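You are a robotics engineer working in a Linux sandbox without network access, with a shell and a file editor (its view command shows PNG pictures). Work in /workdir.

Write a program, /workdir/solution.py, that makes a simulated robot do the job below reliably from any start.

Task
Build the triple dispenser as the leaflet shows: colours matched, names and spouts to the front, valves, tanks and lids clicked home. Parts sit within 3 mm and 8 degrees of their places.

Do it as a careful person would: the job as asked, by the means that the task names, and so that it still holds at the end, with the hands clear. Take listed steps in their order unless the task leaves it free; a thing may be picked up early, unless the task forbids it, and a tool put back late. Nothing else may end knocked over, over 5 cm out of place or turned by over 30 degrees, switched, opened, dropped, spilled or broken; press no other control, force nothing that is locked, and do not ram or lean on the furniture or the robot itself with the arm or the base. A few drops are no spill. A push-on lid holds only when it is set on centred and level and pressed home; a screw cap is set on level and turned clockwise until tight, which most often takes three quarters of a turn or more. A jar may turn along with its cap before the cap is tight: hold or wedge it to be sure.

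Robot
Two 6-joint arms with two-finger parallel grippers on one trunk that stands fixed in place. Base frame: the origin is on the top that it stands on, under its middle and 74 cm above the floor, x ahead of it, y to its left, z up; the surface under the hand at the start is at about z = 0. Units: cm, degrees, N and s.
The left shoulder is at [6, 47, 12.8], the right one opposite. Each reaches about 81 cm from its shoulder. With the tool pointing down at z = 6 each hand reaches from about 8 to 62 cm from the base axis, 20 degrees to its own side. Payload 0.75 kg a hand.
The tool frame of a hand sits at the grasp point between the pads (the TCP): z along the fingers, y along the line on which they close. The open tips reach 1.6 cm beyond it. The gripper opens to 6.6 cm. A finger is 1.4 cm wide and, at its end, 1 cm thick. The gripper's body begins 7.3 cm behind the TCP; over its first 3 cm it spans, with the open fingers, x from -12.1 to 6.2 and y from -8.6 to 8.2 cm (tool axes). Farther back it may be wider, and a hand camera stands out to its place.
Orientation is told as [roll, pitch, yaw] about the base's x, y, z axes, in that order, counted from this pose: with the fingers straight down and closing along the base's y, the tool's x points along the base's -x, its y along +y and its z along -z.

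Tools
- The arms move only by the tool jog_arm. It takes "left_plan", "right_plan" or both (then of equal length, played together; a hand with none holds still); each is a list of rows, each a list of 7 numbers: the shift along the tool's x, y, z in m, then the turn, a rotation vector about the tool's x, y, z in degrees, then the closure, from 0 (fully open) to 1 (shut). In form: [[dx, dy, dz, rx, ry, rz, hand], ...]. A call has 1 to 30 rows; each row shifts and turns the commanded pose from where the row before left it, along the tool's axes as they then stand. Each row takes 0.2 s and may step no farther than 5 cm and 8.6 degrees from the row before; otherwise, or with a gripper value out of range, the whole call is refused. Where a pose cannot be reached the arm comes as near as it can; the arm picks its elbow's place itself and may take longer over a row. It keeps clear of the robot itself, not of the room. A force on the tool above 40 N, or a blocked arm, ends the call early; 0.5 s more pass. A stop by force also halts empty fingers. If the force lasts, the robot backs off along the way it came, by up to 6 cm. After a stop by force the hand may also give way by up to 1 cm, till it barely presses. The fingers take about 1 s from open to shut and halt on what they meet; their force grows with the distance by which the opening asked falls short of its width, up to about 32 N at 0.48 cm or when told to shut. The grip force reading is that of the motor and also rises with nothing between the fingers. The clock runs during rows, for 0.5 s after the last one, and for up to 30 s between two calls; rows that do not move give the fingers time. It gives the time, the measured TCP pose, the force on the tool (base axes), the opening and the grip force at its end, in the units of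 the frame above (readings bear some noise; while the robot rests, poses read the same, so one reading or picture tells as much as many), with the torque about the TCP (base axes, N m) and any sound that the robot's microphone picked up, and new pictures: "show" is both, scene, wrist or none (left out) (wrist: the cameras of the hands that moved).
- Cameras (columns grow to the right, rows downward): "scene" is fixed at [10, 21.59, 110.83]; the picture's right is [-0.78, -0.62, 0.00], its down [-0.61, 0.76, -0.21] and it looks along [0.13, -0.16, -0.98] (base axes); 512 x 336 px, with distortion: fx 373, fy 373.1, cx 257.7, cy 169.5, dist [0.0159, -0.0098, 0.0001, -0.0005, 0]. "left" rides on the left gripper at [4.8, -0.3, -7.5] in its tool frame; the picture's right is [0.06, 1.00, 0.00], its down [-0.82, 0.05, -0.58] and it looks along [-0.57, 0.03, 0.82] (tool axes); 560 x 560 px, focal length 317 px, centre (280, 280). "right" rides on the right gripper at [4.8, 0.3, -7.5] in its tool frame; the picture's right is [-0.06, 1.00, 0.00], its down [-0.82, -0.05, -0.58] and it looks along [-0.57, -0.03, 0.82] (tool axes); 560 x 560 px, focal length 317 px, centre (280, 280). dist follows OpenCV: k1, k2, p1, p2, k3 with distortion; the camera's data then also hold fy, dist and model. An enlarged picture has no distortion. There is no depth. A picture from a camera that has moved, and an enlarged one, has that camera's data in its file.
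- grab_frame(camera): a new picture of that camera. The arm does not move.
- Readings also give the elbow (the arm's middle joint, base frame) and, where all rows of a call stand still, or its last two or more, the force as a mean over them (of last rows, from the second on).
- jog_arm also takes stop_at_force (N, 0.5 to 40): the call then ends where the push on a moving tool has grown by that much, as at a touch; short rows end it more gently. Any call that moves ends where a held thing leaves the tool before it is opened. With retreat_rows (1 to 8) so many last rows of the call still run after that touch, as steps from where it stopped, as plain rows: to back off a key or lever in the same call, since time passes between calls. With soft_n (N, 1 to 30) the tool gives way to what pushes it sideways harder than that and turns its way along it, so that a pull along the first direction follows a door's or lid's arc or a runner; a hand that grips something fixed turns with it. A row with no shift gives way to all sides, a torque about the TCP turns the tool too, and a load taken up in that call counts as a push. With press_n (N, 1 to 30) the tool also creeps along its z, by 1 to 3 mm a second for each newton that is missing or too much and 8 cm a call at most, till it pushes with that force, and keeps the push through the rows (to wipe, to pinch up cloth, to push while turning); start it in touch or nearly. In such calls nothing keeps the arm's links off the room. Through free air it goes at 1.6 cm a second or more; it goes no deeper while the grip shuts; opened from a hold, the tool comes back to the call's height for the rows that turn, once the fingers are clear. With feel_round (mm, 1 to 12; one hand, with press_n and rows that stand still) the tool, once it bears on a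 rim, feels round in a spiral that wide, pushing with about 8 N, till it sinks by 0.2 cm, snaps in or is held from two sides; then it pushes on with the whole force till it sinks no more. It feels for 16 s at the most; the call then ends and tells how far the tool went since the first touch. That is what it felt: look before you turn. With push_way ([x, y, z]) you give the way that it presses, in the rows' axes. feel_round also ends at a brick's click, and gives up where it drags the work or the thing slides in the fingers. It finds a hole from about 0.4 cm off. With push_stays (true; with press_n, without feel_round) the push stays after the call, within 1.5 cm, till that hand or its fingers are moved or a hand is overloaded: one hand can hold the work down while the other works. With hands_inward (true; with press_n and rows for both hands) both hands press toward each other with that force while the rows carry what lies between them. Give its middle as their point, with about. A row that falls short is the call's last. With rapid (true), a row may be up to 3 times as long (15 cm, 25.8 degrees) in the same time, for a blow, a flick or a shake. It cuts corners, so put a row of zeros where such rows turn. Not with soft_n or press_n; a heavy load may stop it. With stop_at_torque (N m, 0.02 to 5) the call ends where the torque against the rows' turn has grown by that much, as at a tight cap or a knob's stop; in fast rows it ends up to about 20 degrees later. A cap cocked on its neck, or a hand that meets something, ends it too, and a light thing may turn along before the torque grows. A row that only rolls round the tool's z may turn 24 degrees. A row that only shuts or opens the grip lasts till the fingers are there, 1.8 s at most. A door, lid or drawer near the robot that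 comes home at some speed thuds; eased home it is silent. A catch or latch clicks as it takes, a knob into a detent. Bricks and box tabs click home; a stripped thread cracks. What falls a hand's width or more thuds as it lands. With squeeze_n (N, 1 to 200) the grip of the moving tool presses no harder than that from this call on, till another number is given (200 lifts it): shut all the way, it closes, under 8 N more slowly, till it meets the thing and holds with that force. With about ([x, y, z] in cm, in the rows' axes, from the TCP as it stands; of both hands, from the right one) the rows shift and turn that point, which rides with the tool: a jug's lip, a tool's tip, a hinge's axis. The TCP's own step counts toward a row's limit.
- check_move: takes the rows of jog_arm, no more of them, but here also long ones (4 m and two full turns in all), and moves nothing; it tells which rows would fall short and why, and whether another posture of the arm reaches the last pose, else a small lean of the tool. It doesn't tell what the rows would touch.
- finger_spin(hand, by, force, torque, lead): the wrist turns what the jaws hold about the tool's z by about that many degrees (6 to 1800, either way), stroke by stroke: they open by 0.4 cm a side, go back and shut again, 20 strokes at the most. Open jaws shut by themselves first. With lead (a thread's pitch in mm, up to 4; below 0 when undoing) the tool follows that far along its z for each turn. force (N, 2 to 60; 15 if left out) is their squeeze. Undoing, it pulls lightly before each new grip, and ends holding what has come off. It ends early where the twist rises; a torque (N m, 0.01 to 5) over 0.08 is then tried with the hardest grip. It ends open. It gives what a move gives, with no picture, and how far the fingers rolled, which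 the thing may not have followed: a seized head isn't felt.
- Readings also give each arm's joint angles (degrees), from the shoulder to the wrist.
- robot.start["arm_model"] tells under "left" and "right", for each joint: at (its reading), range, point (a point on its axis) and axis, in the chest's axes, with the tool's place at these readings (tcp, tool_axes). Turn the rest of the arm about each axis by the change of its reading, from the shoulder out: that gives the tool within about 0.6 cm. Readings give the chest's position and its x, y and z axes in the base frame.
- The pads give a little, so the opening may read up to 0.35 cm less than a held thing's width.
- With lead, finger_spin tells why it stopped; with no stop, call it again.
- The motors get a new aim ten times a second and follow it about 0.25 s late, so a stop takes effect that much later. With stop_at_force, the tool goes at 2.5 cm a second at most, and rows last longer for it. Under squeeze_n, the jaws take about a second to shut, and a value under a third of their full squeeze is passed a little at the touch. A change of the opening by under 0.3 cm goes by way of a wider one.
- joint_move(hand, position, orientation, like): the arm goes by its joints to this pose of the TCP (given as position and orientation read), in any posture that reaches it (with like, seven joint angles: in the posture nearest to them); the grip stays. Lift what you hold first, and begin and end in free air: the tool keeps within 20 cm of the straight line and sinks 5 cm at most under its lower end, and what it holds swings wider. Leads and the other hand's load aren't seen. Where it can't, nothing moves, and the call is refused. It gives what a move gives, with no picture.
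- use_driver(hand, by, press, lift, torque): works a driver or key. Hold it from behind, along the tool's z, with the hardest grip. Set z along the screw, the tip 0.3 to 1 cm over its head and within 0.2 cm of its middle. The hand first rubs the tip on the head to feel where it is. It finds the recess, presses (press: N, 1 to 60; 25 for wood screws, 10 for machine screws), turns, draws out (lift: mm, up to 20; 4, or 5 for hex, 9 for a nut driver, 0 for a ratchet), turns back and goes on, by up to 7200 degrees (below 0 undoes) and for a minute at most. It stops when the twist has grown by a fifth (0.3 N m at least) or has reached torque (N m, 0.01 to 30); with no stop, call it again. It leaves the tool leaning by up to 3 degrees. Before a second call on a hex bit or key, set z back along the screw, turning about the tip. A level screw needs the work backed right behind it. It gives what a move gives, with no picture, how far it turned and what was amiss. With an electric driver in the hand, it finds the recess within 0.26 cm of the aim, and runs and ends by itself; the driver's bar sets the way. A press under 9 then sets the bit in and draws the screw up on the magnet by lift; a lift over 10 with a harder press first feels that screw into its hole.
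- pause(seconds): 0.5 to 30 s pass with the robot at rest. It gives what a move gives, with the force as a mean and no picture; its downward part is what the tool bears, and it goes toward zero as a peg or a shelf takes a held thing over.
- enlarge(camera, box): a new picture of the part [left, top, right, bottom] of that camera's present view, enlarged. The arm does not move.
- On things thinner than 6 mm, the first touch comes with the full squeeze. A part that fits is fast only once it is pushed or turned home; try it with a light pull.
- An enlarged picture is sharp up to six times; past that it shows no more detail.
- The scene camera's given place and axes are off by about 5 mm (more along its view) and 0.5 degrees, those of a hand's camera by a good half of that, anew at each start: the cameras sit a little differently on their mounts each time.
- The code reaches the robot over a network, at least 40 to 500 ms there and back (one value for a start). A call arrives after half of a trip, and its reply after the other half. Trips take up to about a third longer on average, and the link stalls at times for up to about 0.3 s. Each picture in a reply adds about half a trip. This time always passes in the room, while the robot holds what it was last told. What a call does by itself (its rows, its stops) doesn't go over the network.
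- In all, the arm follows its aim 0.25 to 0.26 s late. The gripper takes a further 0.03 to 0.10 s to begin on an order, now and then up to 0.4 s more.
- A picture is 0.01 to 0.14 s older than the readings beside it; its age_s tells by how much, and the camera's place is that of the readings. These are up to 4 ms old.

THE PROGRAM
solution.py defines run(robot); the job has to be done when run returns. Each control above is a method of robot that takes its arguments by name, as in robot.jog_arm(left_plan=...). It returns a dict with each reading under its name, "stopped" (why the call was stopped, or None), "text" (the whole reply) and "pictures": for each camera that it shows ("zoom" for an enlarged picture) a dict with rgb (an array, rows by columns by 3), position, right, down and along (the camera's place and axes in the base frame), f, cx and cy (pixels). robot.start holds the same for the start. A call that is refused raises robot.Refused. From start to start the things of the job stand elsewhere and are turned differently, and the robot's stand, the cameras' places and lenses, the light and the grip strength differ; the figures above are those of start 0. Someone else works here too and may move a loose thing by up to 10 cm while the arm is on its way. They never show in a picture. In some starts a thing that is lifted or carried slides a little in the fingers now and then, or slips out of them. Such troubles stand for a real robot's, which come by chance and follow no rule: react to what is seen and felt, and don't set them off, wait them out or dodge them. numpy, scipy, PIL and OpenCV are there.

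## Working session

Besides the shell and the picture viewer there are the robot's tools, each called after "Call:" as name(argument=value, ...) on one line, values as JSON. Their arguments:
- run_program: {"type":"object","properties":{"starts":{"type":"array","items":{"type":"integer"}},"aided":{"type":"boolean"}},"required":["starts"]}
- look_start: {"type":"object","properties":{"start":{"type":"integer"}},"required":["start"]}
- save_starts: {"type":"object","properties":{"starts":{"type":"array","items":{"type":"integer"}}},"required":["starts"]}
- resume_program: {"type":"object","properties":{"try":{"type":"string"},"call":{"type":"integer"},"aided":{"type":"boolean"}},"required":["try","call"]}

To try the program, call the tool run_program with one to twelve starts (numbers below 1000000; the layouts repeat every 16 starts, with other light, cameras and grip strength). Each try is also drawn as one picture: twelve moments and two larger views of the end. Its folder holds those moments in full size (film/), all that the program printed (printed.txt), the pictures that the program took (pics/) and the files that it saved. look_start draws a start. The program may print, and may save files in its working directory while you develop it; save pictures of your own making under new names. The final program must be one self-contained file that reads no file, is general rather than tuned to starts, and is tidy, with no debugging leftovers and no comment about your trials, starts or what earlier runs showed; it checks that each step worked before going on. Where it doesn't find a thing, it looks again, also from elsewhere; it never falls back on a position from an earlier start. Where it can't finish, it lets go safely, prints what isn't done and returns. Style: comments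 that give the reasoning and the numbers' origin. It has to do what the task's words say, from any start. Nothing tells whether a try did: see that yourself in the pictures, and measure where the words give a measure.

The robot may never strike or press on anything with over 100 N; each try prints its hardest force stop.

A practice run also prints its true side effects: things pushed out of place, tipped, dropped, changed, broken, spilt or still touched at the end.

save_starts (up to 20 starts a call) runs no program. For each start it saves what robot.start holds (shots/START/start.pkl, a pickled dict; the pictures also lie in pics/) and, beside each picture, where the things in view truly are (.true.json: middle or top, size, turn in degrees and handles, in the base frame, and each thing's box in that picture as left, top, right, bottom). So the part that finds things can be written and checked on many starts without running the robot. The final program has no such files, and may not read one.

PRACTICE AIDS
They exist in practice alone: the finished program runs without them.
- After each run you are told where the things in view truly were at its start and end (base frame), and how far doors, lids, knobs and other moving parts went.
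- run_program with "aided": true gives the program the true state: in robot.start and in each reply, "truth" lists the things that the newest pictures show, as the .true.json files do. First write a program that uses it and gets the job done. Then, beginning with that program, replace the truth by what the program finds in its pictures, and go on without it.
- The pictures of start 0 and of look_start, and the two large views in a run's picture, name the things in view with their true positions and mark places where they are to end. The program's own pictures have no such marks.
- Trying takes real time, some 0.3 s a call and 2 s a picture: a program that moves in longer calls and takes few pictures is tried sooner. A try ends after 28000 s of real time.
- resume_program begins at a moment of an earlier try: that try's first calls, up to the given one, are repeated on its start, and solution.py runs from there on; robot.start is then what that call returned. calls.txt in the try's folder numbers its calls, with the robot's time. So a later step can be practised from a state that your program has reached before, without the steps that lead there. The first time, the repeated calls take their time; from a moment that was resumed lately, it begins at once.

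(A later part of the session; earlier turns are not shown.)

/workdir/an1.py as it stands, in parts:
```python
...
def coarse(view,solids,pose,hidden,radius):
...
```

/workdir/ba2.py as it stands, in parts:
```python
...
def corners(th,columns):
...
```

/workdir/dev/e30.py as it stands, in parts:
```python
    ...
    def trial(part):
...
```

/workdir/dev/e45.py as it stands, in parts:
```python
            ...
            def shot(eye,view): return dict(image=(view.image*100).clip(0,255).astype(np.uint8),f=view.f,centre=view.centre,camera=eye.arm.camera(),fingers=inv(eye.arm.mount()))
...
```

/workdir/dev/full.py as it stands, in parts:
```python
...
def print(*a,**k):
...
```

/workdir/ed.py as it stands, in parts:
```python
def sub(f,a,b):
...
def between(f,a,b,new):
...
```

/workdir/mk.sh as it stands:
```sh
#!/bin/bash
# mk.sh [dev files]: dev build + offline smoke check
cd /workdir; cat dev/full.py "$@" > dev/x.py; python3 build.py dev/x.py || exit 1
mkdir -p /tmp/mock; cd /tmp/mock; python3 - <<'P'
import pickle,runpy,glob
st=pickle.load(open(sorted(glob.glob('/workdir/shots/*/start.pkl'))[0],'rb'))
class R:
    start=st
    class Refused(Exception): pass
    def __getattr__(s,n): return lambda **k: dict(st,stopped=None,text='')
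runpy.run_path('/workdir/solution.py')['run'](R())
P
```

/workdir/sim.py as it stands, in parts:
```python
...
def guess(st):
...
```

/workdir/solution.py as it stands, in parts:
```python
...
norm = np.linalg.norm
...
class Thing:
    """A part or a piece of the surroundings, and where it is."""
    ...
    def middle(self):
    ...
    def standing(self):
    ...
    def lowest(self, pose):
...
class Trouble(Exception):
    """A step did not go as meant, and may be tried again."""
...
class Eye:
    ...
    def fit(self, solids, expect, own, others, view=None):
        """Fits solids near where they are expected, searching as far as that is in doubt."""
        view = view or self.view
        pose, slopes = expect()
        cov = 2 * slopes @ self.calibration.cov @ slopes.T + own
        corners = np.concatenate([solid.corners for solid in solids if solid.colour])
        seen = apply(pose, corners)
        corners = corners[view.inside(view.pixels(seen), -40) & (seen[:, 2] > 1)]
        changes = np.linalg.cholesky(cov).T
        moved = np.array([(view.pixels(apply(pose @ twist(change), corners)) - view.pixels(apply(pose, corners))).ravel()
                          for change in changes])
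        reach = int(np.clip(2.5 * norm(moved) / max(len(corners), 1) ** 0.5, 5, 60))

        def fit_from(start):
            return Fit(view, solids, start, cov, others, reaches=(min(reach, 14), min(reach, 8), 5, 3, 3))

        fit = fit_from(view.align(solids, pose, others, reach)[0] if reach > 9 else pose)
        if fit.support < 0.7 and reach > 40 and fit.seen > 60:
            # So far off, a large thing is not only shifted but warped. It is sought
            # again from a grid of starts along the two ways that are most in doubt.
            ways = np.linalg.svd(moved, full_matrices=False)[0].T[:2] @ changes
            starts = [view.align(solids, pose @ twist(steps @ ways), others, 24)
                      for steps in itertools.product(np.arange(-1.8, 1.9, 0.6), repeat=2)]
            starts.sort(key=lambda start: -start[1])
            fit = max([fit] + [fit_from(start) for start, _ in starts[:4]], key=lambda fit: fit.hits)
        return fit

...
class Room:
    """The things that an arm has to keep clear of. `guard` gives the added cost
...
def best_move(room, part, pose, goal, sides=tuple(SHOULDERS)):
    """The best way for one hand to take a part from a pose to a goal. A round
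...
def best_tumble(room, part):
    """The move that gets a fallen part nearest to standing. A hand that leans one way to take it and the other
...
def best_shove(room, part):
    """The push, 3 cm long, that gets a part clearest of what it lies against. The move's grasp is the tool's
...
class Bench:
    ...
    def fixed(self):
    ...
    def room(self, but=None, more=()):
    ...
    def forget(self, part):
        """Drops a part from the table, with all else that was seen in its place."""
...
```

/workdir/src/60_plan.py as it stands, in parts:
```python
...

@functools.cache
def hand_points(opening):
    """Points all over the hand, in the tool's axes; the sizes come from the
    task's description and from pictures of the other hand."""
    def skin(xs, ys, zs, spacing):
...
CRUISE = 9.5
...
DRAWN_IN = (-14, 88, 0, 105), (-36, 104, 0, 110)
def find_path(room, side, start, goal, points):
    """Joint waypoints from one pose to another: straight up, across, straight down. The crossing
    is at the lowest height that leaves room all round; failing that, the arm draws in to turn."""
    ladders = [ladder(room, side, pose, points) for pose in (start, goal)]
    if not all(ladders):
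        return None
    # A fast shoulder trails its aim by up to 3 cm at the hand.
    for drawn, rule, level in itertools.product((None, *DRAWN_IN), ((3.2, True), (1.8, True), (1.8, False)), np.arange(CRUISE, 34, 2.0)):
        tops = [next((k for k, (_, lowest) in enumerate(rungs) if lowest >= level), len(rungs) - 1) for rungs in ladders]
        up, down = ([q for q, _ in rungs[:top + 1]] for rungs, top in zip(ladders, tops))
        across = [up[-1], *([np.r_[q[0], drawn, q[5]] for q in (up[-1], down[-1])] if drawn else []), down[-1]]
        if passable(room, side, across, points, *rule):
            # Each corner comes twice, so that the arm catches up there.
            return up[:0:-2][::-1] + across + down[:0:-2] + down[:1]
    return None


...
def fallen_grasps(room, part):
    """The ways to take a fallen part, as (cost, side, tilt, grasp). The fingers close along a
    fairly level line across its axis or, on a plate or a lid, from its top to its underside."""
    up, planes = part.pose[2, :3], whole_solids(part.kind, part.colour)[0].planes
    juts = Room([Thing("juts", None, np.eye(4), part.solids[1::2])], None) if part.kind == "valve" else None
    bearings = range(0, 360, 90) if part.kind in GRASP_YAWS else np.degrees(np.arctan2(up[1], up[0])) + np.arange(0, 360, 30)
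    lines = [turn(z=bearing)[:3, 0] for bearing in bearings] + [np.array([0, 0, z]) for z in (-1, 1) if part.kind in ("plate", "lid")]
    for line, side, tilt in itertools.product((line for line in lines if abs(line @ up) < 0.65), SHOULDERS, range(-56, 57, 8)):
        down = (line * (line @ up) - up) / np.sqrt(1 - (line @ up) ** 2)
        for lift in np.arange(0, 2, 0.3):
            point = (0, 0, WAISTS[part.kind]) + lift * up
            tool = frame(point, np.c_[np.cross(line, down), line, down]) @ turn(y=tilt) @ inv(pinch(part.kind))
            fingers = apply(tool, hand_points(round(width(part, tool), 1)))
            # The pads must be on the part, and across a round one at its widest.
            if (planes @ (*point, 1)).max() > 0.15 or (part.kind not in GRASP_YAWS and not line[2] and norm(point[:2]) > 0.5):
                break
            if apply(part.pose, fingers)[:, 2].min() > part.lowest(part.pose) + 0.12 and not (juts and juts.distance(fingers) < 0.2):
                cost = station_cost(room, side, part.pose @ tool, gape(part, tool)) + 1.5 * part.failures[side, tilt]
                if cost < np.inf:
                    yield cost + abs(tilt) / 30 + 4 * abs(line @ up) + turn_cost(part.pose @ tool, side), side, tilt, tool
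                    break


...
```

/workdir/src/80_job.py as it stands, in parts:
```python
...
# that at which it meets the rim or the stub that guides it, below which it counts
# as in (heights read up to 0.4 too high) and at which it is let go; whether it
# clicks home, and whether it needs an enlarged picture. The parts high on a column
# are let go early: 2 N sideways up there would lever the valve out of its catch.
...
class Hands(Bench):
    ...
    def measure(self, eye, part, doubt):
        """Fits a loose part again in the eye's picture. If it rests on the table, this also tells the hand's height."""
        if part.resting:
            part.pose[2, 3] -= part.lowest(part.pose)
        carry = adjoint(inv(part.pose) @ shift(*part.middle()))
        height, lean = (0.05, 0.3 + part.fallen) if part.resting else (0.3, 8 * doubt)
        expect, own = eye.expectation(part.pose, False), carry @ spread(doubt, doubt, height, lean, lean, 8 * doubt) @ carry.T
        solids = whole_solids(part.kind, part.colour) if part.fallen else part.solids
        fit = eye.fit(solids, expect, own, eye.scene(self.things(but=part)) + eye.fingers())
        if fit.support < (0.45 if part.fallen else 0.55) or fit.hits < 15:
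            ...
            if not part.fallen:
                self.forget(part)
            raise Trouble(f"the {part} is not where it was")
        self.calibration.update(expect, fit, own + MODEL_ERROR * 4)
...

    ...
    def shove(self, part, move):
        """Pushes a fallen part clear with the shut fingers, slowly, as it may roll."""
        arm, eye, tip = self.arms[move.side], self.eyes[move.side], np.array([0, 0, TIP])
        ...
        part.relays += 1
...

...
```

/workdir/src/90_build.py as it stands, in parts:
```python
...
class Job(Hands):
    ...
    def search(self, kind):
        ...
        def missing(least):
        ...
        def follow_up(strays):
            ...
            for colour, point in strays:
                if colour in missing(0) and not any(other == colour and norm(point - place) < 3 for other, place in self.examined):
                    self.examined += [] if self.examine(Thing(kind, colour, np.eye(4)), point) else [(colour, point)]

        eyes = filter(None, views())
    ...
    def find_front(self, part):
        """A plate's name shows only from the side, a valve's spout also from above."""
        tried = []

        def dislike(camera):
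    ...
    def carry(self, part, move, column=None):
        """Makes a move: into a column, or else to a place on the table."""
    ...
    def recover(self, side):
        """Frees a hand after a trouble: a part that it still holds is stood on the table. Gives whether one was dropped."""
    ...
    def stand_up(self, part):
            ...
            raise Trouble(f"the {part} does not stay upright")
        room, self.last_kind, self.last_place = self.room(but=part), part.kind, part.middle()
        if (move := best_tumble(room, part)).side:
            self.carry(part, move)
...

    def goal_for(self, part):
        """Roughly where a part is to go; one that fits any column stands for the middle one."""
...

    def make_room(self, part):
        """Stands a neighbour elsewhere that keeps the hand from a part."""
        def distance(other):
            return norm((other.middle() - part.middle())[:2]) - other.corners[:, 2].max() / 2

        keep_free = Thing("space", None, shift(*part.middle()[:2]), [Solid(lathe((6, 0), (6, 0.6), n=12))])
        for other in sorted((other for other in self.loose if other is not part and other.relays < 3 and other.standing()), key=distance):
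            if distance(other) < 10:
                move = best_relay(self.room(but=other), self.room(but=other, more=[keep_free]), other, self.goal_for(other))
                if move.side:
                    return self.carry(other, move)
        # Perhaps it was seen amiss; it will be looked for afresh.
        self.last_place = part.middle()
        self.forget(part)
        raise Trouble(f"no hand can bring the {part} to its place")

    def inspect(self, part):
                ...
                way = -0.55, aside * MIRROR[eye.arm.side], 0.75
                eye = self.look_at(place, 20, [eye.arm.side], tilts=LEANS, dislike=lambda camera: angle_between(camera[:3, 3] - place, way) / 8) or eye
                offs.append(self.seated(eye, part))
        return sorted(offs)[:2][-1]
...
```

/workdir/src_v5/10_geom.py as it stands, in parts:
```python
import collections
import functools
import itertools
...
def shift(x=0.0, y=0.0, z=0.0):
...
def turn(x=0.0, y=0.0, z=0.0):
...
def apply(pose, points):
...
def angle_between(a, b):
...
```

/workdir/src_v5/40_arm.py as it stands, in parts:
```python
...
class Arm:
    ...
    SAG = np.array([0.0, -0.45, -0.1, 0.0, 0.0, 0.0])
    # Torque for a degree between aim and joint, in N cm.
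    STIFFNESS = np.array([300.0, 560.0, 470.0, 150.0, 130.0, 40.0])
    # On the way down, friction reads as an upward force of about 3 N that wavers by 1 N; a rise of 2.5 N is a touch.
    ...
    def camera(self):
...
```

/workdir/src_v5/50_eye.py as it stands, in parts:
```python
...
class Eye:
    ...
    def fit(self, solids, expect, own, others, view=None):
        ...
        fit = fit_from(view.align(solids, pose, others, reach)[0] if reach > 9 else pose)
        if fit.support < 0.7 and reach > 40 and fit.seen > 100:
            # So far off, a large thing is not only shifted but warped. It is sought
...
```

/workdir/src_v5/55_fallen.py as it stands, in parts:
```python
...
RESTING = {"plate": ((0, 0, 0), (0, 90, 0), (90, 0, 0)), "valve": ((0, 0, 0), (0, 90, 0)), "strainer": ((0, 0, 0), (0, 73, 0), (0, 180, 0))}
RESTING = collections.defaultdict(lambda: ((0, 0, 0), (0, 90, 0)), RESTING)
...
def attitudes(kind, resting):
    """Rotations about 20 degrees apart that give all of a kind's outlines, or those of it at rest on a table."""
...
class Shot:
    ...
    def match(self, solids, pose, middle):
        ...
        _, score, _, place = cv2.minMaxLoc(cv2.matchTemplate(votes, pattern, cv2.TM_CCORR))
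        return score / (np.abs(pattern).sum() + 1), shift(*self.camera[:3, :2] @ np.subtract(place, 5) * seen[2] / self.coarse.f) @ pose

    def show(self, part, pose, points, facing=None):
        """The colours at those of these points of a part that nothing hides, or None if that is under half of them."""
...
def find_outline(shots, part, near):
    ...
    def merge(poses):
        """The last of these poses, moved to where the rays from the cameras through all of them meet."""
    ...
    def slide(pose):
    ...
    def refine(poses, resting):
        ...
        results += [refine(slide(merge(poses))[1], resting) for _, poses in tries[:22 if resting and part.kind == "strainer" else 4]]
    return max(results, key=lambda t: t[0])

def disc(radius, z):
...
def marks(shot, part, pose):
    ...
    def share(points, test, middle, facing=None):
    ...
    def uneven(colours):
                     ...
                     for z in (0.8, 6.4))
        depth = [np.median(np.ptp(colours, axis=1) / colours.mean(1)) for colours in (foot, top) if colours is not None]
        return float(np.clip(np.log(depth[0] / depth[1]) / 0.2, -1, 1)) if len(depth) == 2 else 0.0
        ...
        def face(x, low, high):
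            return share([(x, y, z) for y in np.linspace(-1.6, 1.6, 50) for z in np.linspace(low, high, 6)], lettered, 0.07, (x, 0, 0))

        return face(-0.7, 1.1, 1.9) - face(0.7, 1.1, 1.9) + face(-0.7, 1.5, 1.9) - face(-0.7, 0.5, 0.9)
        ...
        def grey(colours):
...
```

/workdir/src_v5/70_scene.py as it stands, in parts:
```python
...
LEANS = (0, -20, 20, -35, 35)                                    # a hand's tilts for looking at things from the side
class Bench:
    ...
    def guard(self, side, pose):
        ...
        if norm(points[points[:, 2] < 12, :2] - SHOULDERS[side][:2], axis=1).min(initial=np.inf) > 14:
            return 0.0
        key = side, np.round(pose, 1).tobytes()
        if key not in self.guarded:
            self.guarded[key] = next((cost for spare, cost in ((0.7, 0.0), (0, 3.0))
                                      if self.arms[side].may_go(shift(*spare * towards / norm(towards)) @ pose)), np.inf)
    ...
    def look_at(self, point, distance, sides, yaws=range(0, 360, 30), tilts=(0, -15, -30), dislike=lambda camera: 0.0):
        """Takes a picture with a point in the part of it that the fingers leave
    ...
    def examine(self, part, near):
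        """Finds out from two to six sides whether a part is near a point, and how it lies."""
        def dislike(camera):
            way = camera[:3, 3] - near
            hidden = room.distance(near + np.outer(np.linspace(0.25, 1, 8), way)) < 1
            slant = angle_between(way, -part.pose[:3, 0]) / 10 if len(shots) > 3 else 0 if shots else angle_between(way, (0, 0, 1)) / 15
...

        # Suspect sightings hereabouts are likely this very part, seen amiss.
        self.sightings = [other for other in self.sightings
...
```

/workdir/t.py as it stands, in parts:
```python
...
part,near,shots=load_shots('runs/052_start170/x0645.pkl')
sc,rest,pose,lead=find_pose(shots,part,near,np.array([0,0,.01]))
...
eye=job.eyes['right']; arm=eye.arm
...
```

```bash
cd /workdir; grep -l "== shove" runs/05*/detail.txt; grep -A14 "== shove" $(grep -l "== shove" runs/05*/detail.txt | head -3) | grep -v "^.*    c[0-9]" | cut -c1-200 | head -40; grep -c "is not where it was" runs/051*/detail.txt; cat dev/tum.py
```

```text
runs/050_start153/detail.txt
runs/052_start170/detail.txt
runs/052_start171/detail.txt
runs/052_start172/detail.txt
runs/052_start174/detail.txt
runs/050_start153/detail.txt:== shove blue plate [ 3.47 -8.57  0.82] right 32 [-1.50 -2.60  0.00] c160
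runs/050_start153/detail.txt-      fit 34 table c163 24 1.00 [-0.00 -0.03 -0.02 -0.17 -0.01 -0.13] [0.20 0.03 0.07]
runs/050_start153/detail.txt-  approach (0.9,) from [-0.00  0.21  4.09  0.53  0.60  0.33]
runs/050_start153/detail.txt-  lower [0.05 0.45 0.60] from [ 0.06  0.02  0.91 -0.11 -0.08  0.09] drag 2.2
runs/050_start153/detail.txt-  blocked
runs/050_start153/detail.txt- = examine blue plate [  2.06 -11.19   0.70] c175
runs/050_start153/detail.txt-      fit 35 base False c177 0 0.00 [0.00 0.00 0.00 0.00 0.00 0.00] [0.41 0.37 0.46]
--
runs/050_start153/detail.txt:== shove blue plate [ 2.20 -9.64  0.81] right 32 [-1.50 -2.60  0.00] c196
runs/050_start153/detail.txt-      fit 41 table c199 23 1.00 [-0.02 -0.04 -0.05 -0.03  0.00 -0.15] [0.19 0.04 0.07]
runs/050_start153/detail.txt-  approach (0.9,) from [ 0.04  0.30  4.20  0.32  1.04 -0.21]
runs/050_start153/detail.txt-  lower [0.05 0.45 0.60] from [ 0.06 -0.07  0.90  0.01 -0.05  0.11] drag 2.7
runs/050_start153/detail.txt-  blocked
runs/050_start153/detail.txt- = examine blue plate [  0.81 -12.29   0.68] c211
runs/050_start153/detail.txt-      fit 42 base False c213 0 0.00 [0.00 0.00 0.00 0.00 0.00 0.00] [0.42 0.38 0.47]
--
runs/052_start170/detail.txt:== shove blue tank [46.61 22.44  2.41] left -16 [ 2.30 -1.93  0.00] c377
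runs/052_start170/detail.txt-      fit 104 table c379 99 1.00 [-0.06 -0.05 -0.08  0.21  1.57 -0.15] [0.04 0.01 0.02]
runs/052_start170/detail.txt-  approach (0.9,) from [ 0.03 -0.24  3.71 -0.37 -0.18 -0.16]
runs/052_start170/detail.txt-  lower [0.05 0.45 0.60] from [ 0.01  0.04  0.89  0.17 -0.30 -0.04] drag 2.5
runs/052_start170/detail.txt-SNAPSHOT tank 388
runs/052_start170/detail.txt- = examine blue tank [49.00 20.65  2.44] c388
runs/052_start170/detail.txt-      fit 105 base False c390 0 0.00 [0.00 0.00 0.00 0.00 0.00 0.00] [0.30 0.24 0.25]
runs/052_start170/detail.txt-      fit 106 base False c393 81 0.80 [-0.05 -0.02 -0.04  0.05 -0.10 -0.08] [0.05 0.08 0.06]
runs/052_start170/detail.txt-      find_pose score 0.84 resting False lead 4.6
runs/052_start170/detail.txt-      fit 107 base False c396 0 0.00 [0.00 0.00 0.00 0.00 0.00 0.00] [0.24 0.23 0.27]
--
runs/052_start171/detail.txt:== shove blue tank [56.76 23.63  2.44] left 16 [-3.00  0.00  0.00] c368
runs/052_start171/detail.txt-      fit 104 table c371 39 0.21 [ 0.00 -0.39  0.05 -2.85 -0.06 -0.06] [0.24 0.08 0.10]
runs/052_start171/detail.txt-PRINT Trying again: the blue tank is not where it was.
runs/052_start171/detail.txt-SNAPSHOT tank 373
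runs/052_start171/detail.txt- = examine blue tank [56.92 23.46  2.22] c375
runs/052_start171/detail.txt-      fit 105 base True c377 274 0.85 [ 0.04  0.01 -0.15 -0.01 -0.16  0.02] [0.03 0.02 0.03]
runs/052_start171/detail.txt-      fit 106 base False c380 49 0.82 [ 0.05  0.01 -0.07  0.06 -0.07 -0.01] [0.09 0.09 0.06]
runs/052_start171/detail.txt-      find_pose score 0.94 resting True lead 4.0
runs/052_start171/detail.txt-      fit 107 base False c383 0 0.00 [0.00 0.00 0.00 0.00 0.00 0.00] [0.20 0.23 0.21]
runs/052_start171/detail.txt-      fit 108 base False c386 0 0.00 [0.00 0.00 0.00 0.00 0.00 0.00] [0.20 0.22 0.18]
runs/052_start171/detail.txt-      find_pose score 0.91 resting True lead 8.0
runs/052_start171/detail.txt-   examined True 4 middle [56.78 23.64  2.44] tilt 91 resting True fallen True front True truth ([56.5, 24.1, 2.4], 90)
runs/052_start171/detail.txt-
runs/051_start156/detail.txt:0
runs/051_start157/detail.txt:0
runs/051_start158/detail.txt:5
runs/051_start159/detail.txt:0
runs/051_start160/detail.txt:3
runs/051_start161/detail.txt:0
runs/051_start162/detail.txt:3
runs/051_start163/detail.txt:3
runs/051_start164/detail.txt:3
runs/051_start165/detail.txt:0
runs/051_start166/detail.txt:0
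runs/051_start167/detail.txt:0

# ---- targeted drop harness ----
_full_run=run
def run(robot):
    global P_DROP, CAP
    seed=int(robot.start['pictures']['scene']['rgb'].astype(np.int64).sum())
    CAP=36
    if seed%5<2:
        P_DROP=.25; builtins.print('mode inj'); return _full_run(robot)
    P_DROP=0; builtins.print('mode tumble'); CAP=32
    job=Job(Proxy(robot)); rnd=random.Random(seed)
    try:
        job.look_round()
        kinds=['plate','valve','tank','strainer','lid']; rnd.shuffle(kinds); bad=set()
        for kind in kinds*2:
            try:
                job.upset=False
                opts=[(p,best_move(job.room(but=p),p,p.pose,p.pose)) for p in job.loose if p.kind==kind and p.standing() and p.evidence>FAINT]
                opts=[o for o in opts if o[1].side and o[1].cost<3]
                if not opts or kind in bad: continue
                part,m=rnd.choice(opts); log('\n#### DROP',part,'c%d'%S.calls); S.lines.append('#'+kind[:3]+' c%d'%S.calls)
                job.last_place=part.middle(); job.pick(part,m); arm=job.arms[m.side]; room=job.room()
                for _ in range(3000):
                    place=np.array([rnd.uniform(18,46),rnd.uniform(-25,45),0])
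                    if room.distance(np.array([place]),3)<1: continue
                    tool=tool_at(*(place+(0,0,rnd.uniform(8,12)+2*(part.kind=='tank'))),rnd.uniform(-180,180),0)@turn(x=rnd.uniform(-30,30),y=rnd.choice([-1,1])*rnd.uniform(45,65))
                    q=inverse(tool,m.side)
                    if posture_cost(q)<1.5 and room.clearance(q,m.side,hand_points(6.6))[0]>2: break
                job.travel(m.side,tool); arm.grip(6.6); arm.grip(0)
                job.last_kind=kind; job.recover(m.side); tries=4
                for _ in range(8):
                    try:
                        job.search(kind)
                        fallen=[p for p in job.loose if p.fallen and not p.suspect]
                        if not fallen:
                            have=[p for p in job.loose if p.kind==kind and p.standing()]
                            S.lines.append('OK' if len(have)>=3 else 'LOST'); break
                        job.stand_up(fallen[0])
                    except Trouble as e:
                        log('TROUBLE',e); S.lines.append('<%s>'%str(e)[:40]); tries-=1
                        if not tries or job.held: S.lines.append('FAIL'); break
                else: S.lines.append('FAIL8')
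                for p in [p for p in job.loose if p.fallen or p.suspect]:
                    job.forget(p); job.surroundings.append(Thing('junk',None,p.pose,p.solids))
                if S.lines[-1]!='OK' or job.held: bad.add(kind)
                if job.held: break
            except Trouble as e:
                log('TROUBLE0',e); S.lines.append('<<%s>>'%str(e)[:40]); job.recover(m.side)
    except Exception as e:
        log(traceback.format_exc()); builtins.print('CRASH',repr(e)[:200])
    log('LINES','; '.join(S.lines)); builtins.print('; '.join(S.lines))
```

```bash
cd /workdir; cat > e.py <<'E'
from ed import *
sub('src/50_eye.py','fit.seen > 100','fit.seen > 60')
between('src/90_build.py','''        room, self.last_kind, self.last_place = self.room(but=part), part.kind, part.middle()
        if (move := best_tumble''','    def goal_for','''        if (move := best_tumble(self.room(but=part), part)).side:
            self.carry(part, move)
        else:
            self.make_room(part)

''')
between('src/90_build.py','    def make_room(self, part):','        keep_free =','''    def make_room(self, part):
        """Makes room for a hand at a part: pushes the part clear if it lies against something, or else stands a neighbour elsewhere."""
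        def distance(other):
            return norm((other.middle() - part.middle())[:2]) - other.corners[:, 2].max() / 2

        self.last_kind, self.last_place = part.kind, part.middle()
        hemmed_in = part.fallen or not best_move(Room(self.fixed(), self.guard), part, part.pose, part.pose).side
        if hemmed_in and part.relays < 9 and (move := best_shove(self.room(but=part), part)).side:
            try:
                return self.shove(part, move)
            finally:
                self.recover(move.side)
''')
sub('src/90_build.py','''        self.last_place = part.middle()
        self.forget(part)
        raise Trouble(f"no hand can''','''        self.forget(part)
        raise Trouble(f"no hand can''')
sub('src/80_job.py','"""Pushes a fallen part clear with the shut fingers, slowly, as it may roll."""','"""Pushes a part clear with the shut fingers, slowly, as it may roll."""')
E
python3 e.py; python3 build.py; python3 - <<'E'
import re
src=open('/workdir/solution.py').read().split('\n')
for i,l in enumerate(src,1):
    if len(l)>130: print(i,len(l),l.strip()[:100])
E
(timeout 550 python3 tl2.py 3 leaf > /tmp/a.txt 2>&1 &  timeout 550 python3 tl.py 1 back,front > /tmp/b.txt 2>&1; wait); cat /tmp/a.txt /tmp/b.txt | grep -E "STUCK|ENDL| of |shove"
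```

```text
1154 140 RESTING = {"plate": ((0, 0, 0), (0, 90, 0), (90, 0, 0)), "valve": ((0, 0, 0), (0, 90, 0)), "strainer
1206 136 return score / (np.abs(pattern).sum() + 1), shift(*self.camera[:3, :2] @ np.subtract(place, 5) * see
1278 134 tries = sorted((slide(start @ attitude @ shift(*-middle)) for attitude in attitudes(part.kind, resti
1279 133 results += [refine(slide(merge(poses))[1], resting) for _, poses in tries[:22 if resting and part.ki
1307 139 foot, top = (shot.show(part, pose, np.array([(2.4 * np.cos(a), 2.4 * np.sin(a), z + up) for a in bea
1314 135 return share([(x, y, z) for y in np.linspace(-1.6, 1.6, 50) for z in np.linspace(low, high, 6)], let
1324 140 return (share(disc(0.6, 3.6), grey, 0.4, (0, 0, 1)) - share(disc(0.6, 0), grey, 0.4, (0, 0, -1)) + s
1325 134 - share(np.multiply(bar, (-1, 1, 1)), grey, 0.3, (1, 0, 0)) + 0.5 * share(spout, lambda c: uneven(c)
1458 137 for drawn, rule, level in itertools.product((None, *DRAWN_IN), ((3.2, True), (1.8, True), (1.8, Fals
1605 134 lines = [turn(z=bearing)[:3, 0] for bearing in bearings] + [np.array([0, 0, z]) for z in (-1, 1) if 
1615 133 if apply(part.pose, fingers)[:, 2].min() > part.lowest(part.pose) + 0.12 and not (juts and juts.dist
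1877 136 slant = angle_between(way, -part.pose[:3, 0]) / 10 if len(shots) > 3 else 0 if shots else angle_betw
2282 131 if colour in missing(0) and not any(other == colour and norm(point - place) < 3 for other, place in 
2376 131 spots = (shift(*self.last_place[:2], -part.lowest(attitude)) @ turn(z=bearing) @ shift(x=distance) @
2377 132 for distance in range(0, 25, 4) for bearing in range(0, 360, 45 if distance else 360) for yaw in ran
2430 136 """Makes room for a hand at a part: pushes the part clear if it lies against something, or else stan
2442 138 for other in sorted((other for other in self.loose if other is not part and other.relays < 3 and oth
2459 151 eye = self.look_at(place, 20, [eye.arm.side], tilts=LEANS, dislike=lambda camera: angle_between(came
leaf valve (0, 142, 0) [58.  6.] shove l c4.7 t-32 [-2.8  1. ] | l take c13.1 t-40 11s
leaf valve (0, 0, 0) [56.  8.] shove l c4.0 t-16 [-1.5 -2.6] | l take c2.0 t-24 9s
leaf valve (0, 0, 0) [55. 17.] shove l c2.7 t16 [-3.  0.] | l take c0.3 t0 5s
0 of 16
back valve (90, 0, 0) [44. -2.] shove r c0.6 t0 [2.3 1.9] | r take c5.1 t-32 7s
back valve (0, 0, 0) [38. 21.] shove l c0.6 t0 [3. 0.] | l take c0.2 t0 3s
back lid (0, 180, 0) [42.  2.] STUCK 22s
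front tank (0, 90, 0) [23.  2.] shove l c2.0 t0 [-3.  0.] | r take c4.3 t16 8s
front tank (0, 90, 0) [23.  1.] shove l c1.5 t0 [-3.  0.] | l take c3.6 t32 6s
1 of 26
```

```bash
cd /workdir; cat > e.py <<'E'
from ed import *
sub('src/10_geom.py','import collections\n','''"""Builds the triple dispenser in the leaflet's order: name plates, valves, seals, tanks, strainers, lids.

The arms' readings are off by more than the parts' half millimetre of play, so the hand cameras do the
measuring: the dispenser's base shows where a hand truly is, and one picture of base and held part together
gives the aim for each insertion. A part counts as fitted once its catch is heard or it is seen in its place.
Catches that let go again are pressed home anew, and parts that have been moved or dropped are sought afresh.
"""

import collections
''')
f='src/55_fallen.py'
between(f,'RESTING = {"plate"','\n\n@functools.cache\ndef whole','''RESTING = {"plate": ((0, 0, 0), (0, 90, 0), (90, 0, 0)), "strainer": ((0, 0, 0), (0, 73, 0), (0, 180, 0))}
RESTING |= dict.fromkeys(("valve", "seal", "tank", "lid"), ((0, 0, 0), (0, 90, 0)))
''')
sub(f,'''        return score / (np.abs(pattern).sum() + 1), shift(*self.camera[:3, :2] @ np.subtract(place, 5) * seen[2] / self.coarse.f) @ pose
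''','''        slid = self.camera[:3, :2] @ np.subtract(place, 5) * seen[2] / self.coarse.f
        return score / (np.abs(pattern).sum() + 1), shift(*slid) @ pose
''')
between(f,'        tries = sorted((slide(start','    return max(results','''        tries = [slide(start @ attitude @ shift(*-middle)) for attitude in attitudes(part.kind, resting)]
        tries.sort(key=lambda t: -t[0])
        # A strainer's outline is much the same every way up, so more of its poses are refined.
        count = 22 if resting and part.kind == "strainer" else 4
        results += [refine(slide(merge(poses))[1], resting) for _, poses in tries[:count]]
''')
between(f,'        foot, top = (shot.show','        depth = [np.median','''        strip = np.array([(2.4 * np.cos(a), 2.4 * np.sin(a), up) for a in bearing for up in (0, 0.4, 0.8)])
        foot, top = (shot.show(part, pose, strip + (0, 0, z)) for z in (0.8, 6.4))
''')
sub(f,'''            return share([(x, y, z) for y in np.linspace(-1.6, 1.6, 50) for z in np.linspace(low, high, 6)], lettered, 0.07, (x, 0, 0))
''','''            points = [(x, y, z) for y in np.linspace(-1.6, 1.6, 50) for z in np.linspace(low, high, 6)]
            return share(points, lettered, 0.07, (x, 0, 0))
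''')
between(f,'        return (share(disc(0.6, 3.6)','    return 0.0\n\n\ndef find_pose','''        return (share(disc(0.6, 3.6), grey, 0.4, (0, 0, 1)) - share(disc(0.6, 0), grey, 0.4, (0, 0, -1))
                + share(bar, grey, 0.3, (-1, 0, 0)) - share(np.multiply(bar, (-1, 1, 1)), grey, 0.3, (1, 0, 0))
                + 0.5 * share(spout, lambda colours: uneven(colours) * grey(colours), 0.15))
''')
f='src/60_plan.py'
sub(f,'''    for drawn, rule, level in itertools.product((None, *DRAWN_IN), ((3.2, True), (1.8, True), (1.8, False)), np.arange(CRUISE, 34, 2.0)):
''','''    rules = (3.2, True), (1.8, True), (1.8, False)
    for drawn, rule, level in itertools.product((None, *DRAWN_IN), rules, np.arange(CRUISE, 34, 2.0)):
''')
sub(f,'''    lines = [turn(z=bearing)[:3, 0] for bearing in bearings] + [np.array([0, 0, z]) for z in (-1, 1) if part.kind in ("plate", "lid")]
''','''    lines = [turn(z=bearing)[:3, 0] for bearing in bearings]
    lines += [np.array([0, 0, z]) for z in (-1, 1) if part.kind in ("plate", "lid")]
''')
sub(f,'''            if apply(part.pose, fingers)[:, 2].min() > part.lowest(part.pose) + 0.12 and not (juts and juts.distance(fingers) < 0.2):
''','''            off_table = apply(part.pose, fingers)[:, 2].min() > part.lowest(part.pose) + 0.12
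            if off_table and not (juts and juts.distance(fingers) < 0.2):
''')
f='src/70_scene.py'
between(f,'''            way = camera[:3, 3] - near
            hidden''','        # Suspect sightings','''            """The first view is from above, the next three spread round that, and the last two face the part's front."""
            way = camera[:3, 3] - near
            hidden = room.distance(near + np.outer(np.linspace(0.25, 1, 8), way)) < 1
            slant = (not shots) * angle_between(way, (0, 0, 1)) / 15 + (len(shots) > 3) * angle_between(way, -part.pose[:3, 0]) / 10
            alike = sum(max(0, 55 - angle_between(way, shot.camera[:3, 3] - near)) / 10 for shot in shots)
            return slant + 5 * hidden + alike

''')
sub(f,'''            slant = (not shots) * angle_between(way, (0, 0, 1)) / 15 + (len(shots) > 3) * angle_between(way, -part.pose[:3, 0]) / 10
''','''            steep, facing = angle_between(way, (0, 0, 1)) / 15, angle_between(way, -part.pose[:3, 0]) / 10
''')
sub(f,'return slant + 5 * hidden + alike','return steep * (not shots) + facing * (len(shots) > 3) + 5 * hidden + alike')
f='src/80_job.py'
sub(f,'''# as in (heights read up to 0.4 too high) and at which it is let go; whether it
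''','''# as in (with 0.4 for the arm's own error) and at which it is let go; whether it
''')
f='src/90_build.py'
sub(f,'''                if colour in missing(0) and not any(other == colour and norm(point - place) < 3 for other, place in self.examined):
                    self.examined += [] if self.examine(Thing(kind, colour, np.eye(4)), point) else [(colour, point)]
''','''                fresh = not any(other == colour and norm(point - place) < 3 for other, place in self.examined)
                if fresh and colour in missing(0) and not self.examine(Thing(kind, colour, np.eye(4)), point):
                    self.examined.append((colour, point))
''')
between(f,'        spots = (shift(*self.last_place','        tried = []\n        for spot','''        centre = shift(*self.last_place[:2], -part.lowest(attitude))
        spots = (centre @ turn(z=bearing) @ shift(x=distance) @ turn(z=yaw) @ attitude for distance in range(0, 25, 4)
                 for bearing in range(0, 360, 45 if distance else 360) for yaw in range(0, 360, 45))
''')
sub(f,'''        """Makes room for a hand at a part: pushes the part clear if it lies against something, or else stands a neighbour elsewhere."""
''','''        """Makes room for a hand at a part: pushes the part clear if
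        it lies against something, or else stands a neighbour elsewhere."""
''')
sub(f,'''        for other in sorted((other for other in self.loose if other is not part and other.relays < 3 and other.standing()), key=distance):
            if distance(other) < 10:
''','''        for other in sorted(self.loose, key=distance):
            if other is not part and other.relays < 3 and other.standing() and distance(other) < 10:
''')
sub(f,'''                eye = self.look_at(place, 20, [eye.arm.side], tilts=LEANS, dislike=lambda camera: angle_between(camera[:3, 3] - place, way) / 8) or eye
''','''                eye = self.look_at(place, 20, [eye.arm.side], tilts=LEANS,
                                   dislike=lambda camera: angle_between(camera[:3, 3] - place, way) / 8) or eye
''')
f='src/40_arm.py'
sub(f,'''    # Torque for a degree between aim and joint, in N cm.
''','''    # Torque for a degree between aim and joint, in N cm, as the force readings give it in a push on the table.
''')
E
python3 e.py; python3 build.py; python3 - <<'E'
src=open('/workdir/solution.py').read().split('\n')
for i,l in enumerate(src,1):
    if len(l)>130: print(i,len(l),l.strip()[:100])
print(len(src), sum(len(l)>120 for l in src))
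E
python3 -m pyflakes solution.py 2>&1 | head; python3 t179.py | tail -1 | cut -c330-; python3 t.py 2>&1| tail -1; grep -n -i -E "start [0-9]|run [0-9]|trial|earlier|debug|open\(|TODO|layout" solution.py
```

```text
2593 50
python3.13: No module named pyflakes
50986153769085 -16 [-1.5        -2.59807621  0.        ] 18.026098251342773
107 0.8691588785046729 [59.27887731 -2.49502194  7.6857166 ] [59.13734543 -2.47556999  7.56295326]
1084:            trials = []
1094:                trials.append(((shape & blob).sum() / (shape | blob).sum(), part))
1095:            overlap, part = max(trials, key=lambda trial: trial[0])
```

```bash
cd /workdir; cat > e.py <<'E'
from ed import *
f='src/50_eye.py'
sub(f,'trials = []','guesses = []')
sub(f,'trials.append(','guesses.append(')
sub(f,'max(trials, key=lambda trial: trial[0])','max(guesses, key=lambda guess: guess[0])')
E
python3 e.py; ./mk.sh | tail -2; python3 build.py; rm -rf src_v6; cp -r src src_v6
python3 - <<'E'
import ast,builtins,sys
src=open('/workdir/solution.py').read(); tree=ast.parse(src)
import symtable
g={}
exec(src,g)
def walk(t):
    for s in t.get_symbols():
        if s.is_global() and s.is_referenced() and s.get_name() not in g and not hasattr(builtins,s.get_name()): print('undefined',s.get_name(),t.get_name())
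    for c in t.get_children(): walk(c)
walk(symtable.symtable(src,'s','exec')); print('checked')
E
tail -12 solution.py
```

```text
owed 0 cpu 9
checked
            undone.append(f"{self.clicks_owed()} of the catches")
        print("Not done: " + ", ".join(undone) + "." if undone or not self.columns else "The dispenser is built.")


def run(robot):
    job = Job(robot)
    try:
        job.build()
    except Exception as trouble:
        # Whatever has gone wrong, the hands still have to let go safely.
        print(f"Giving up: {trouble}.")
    job.finish()
```

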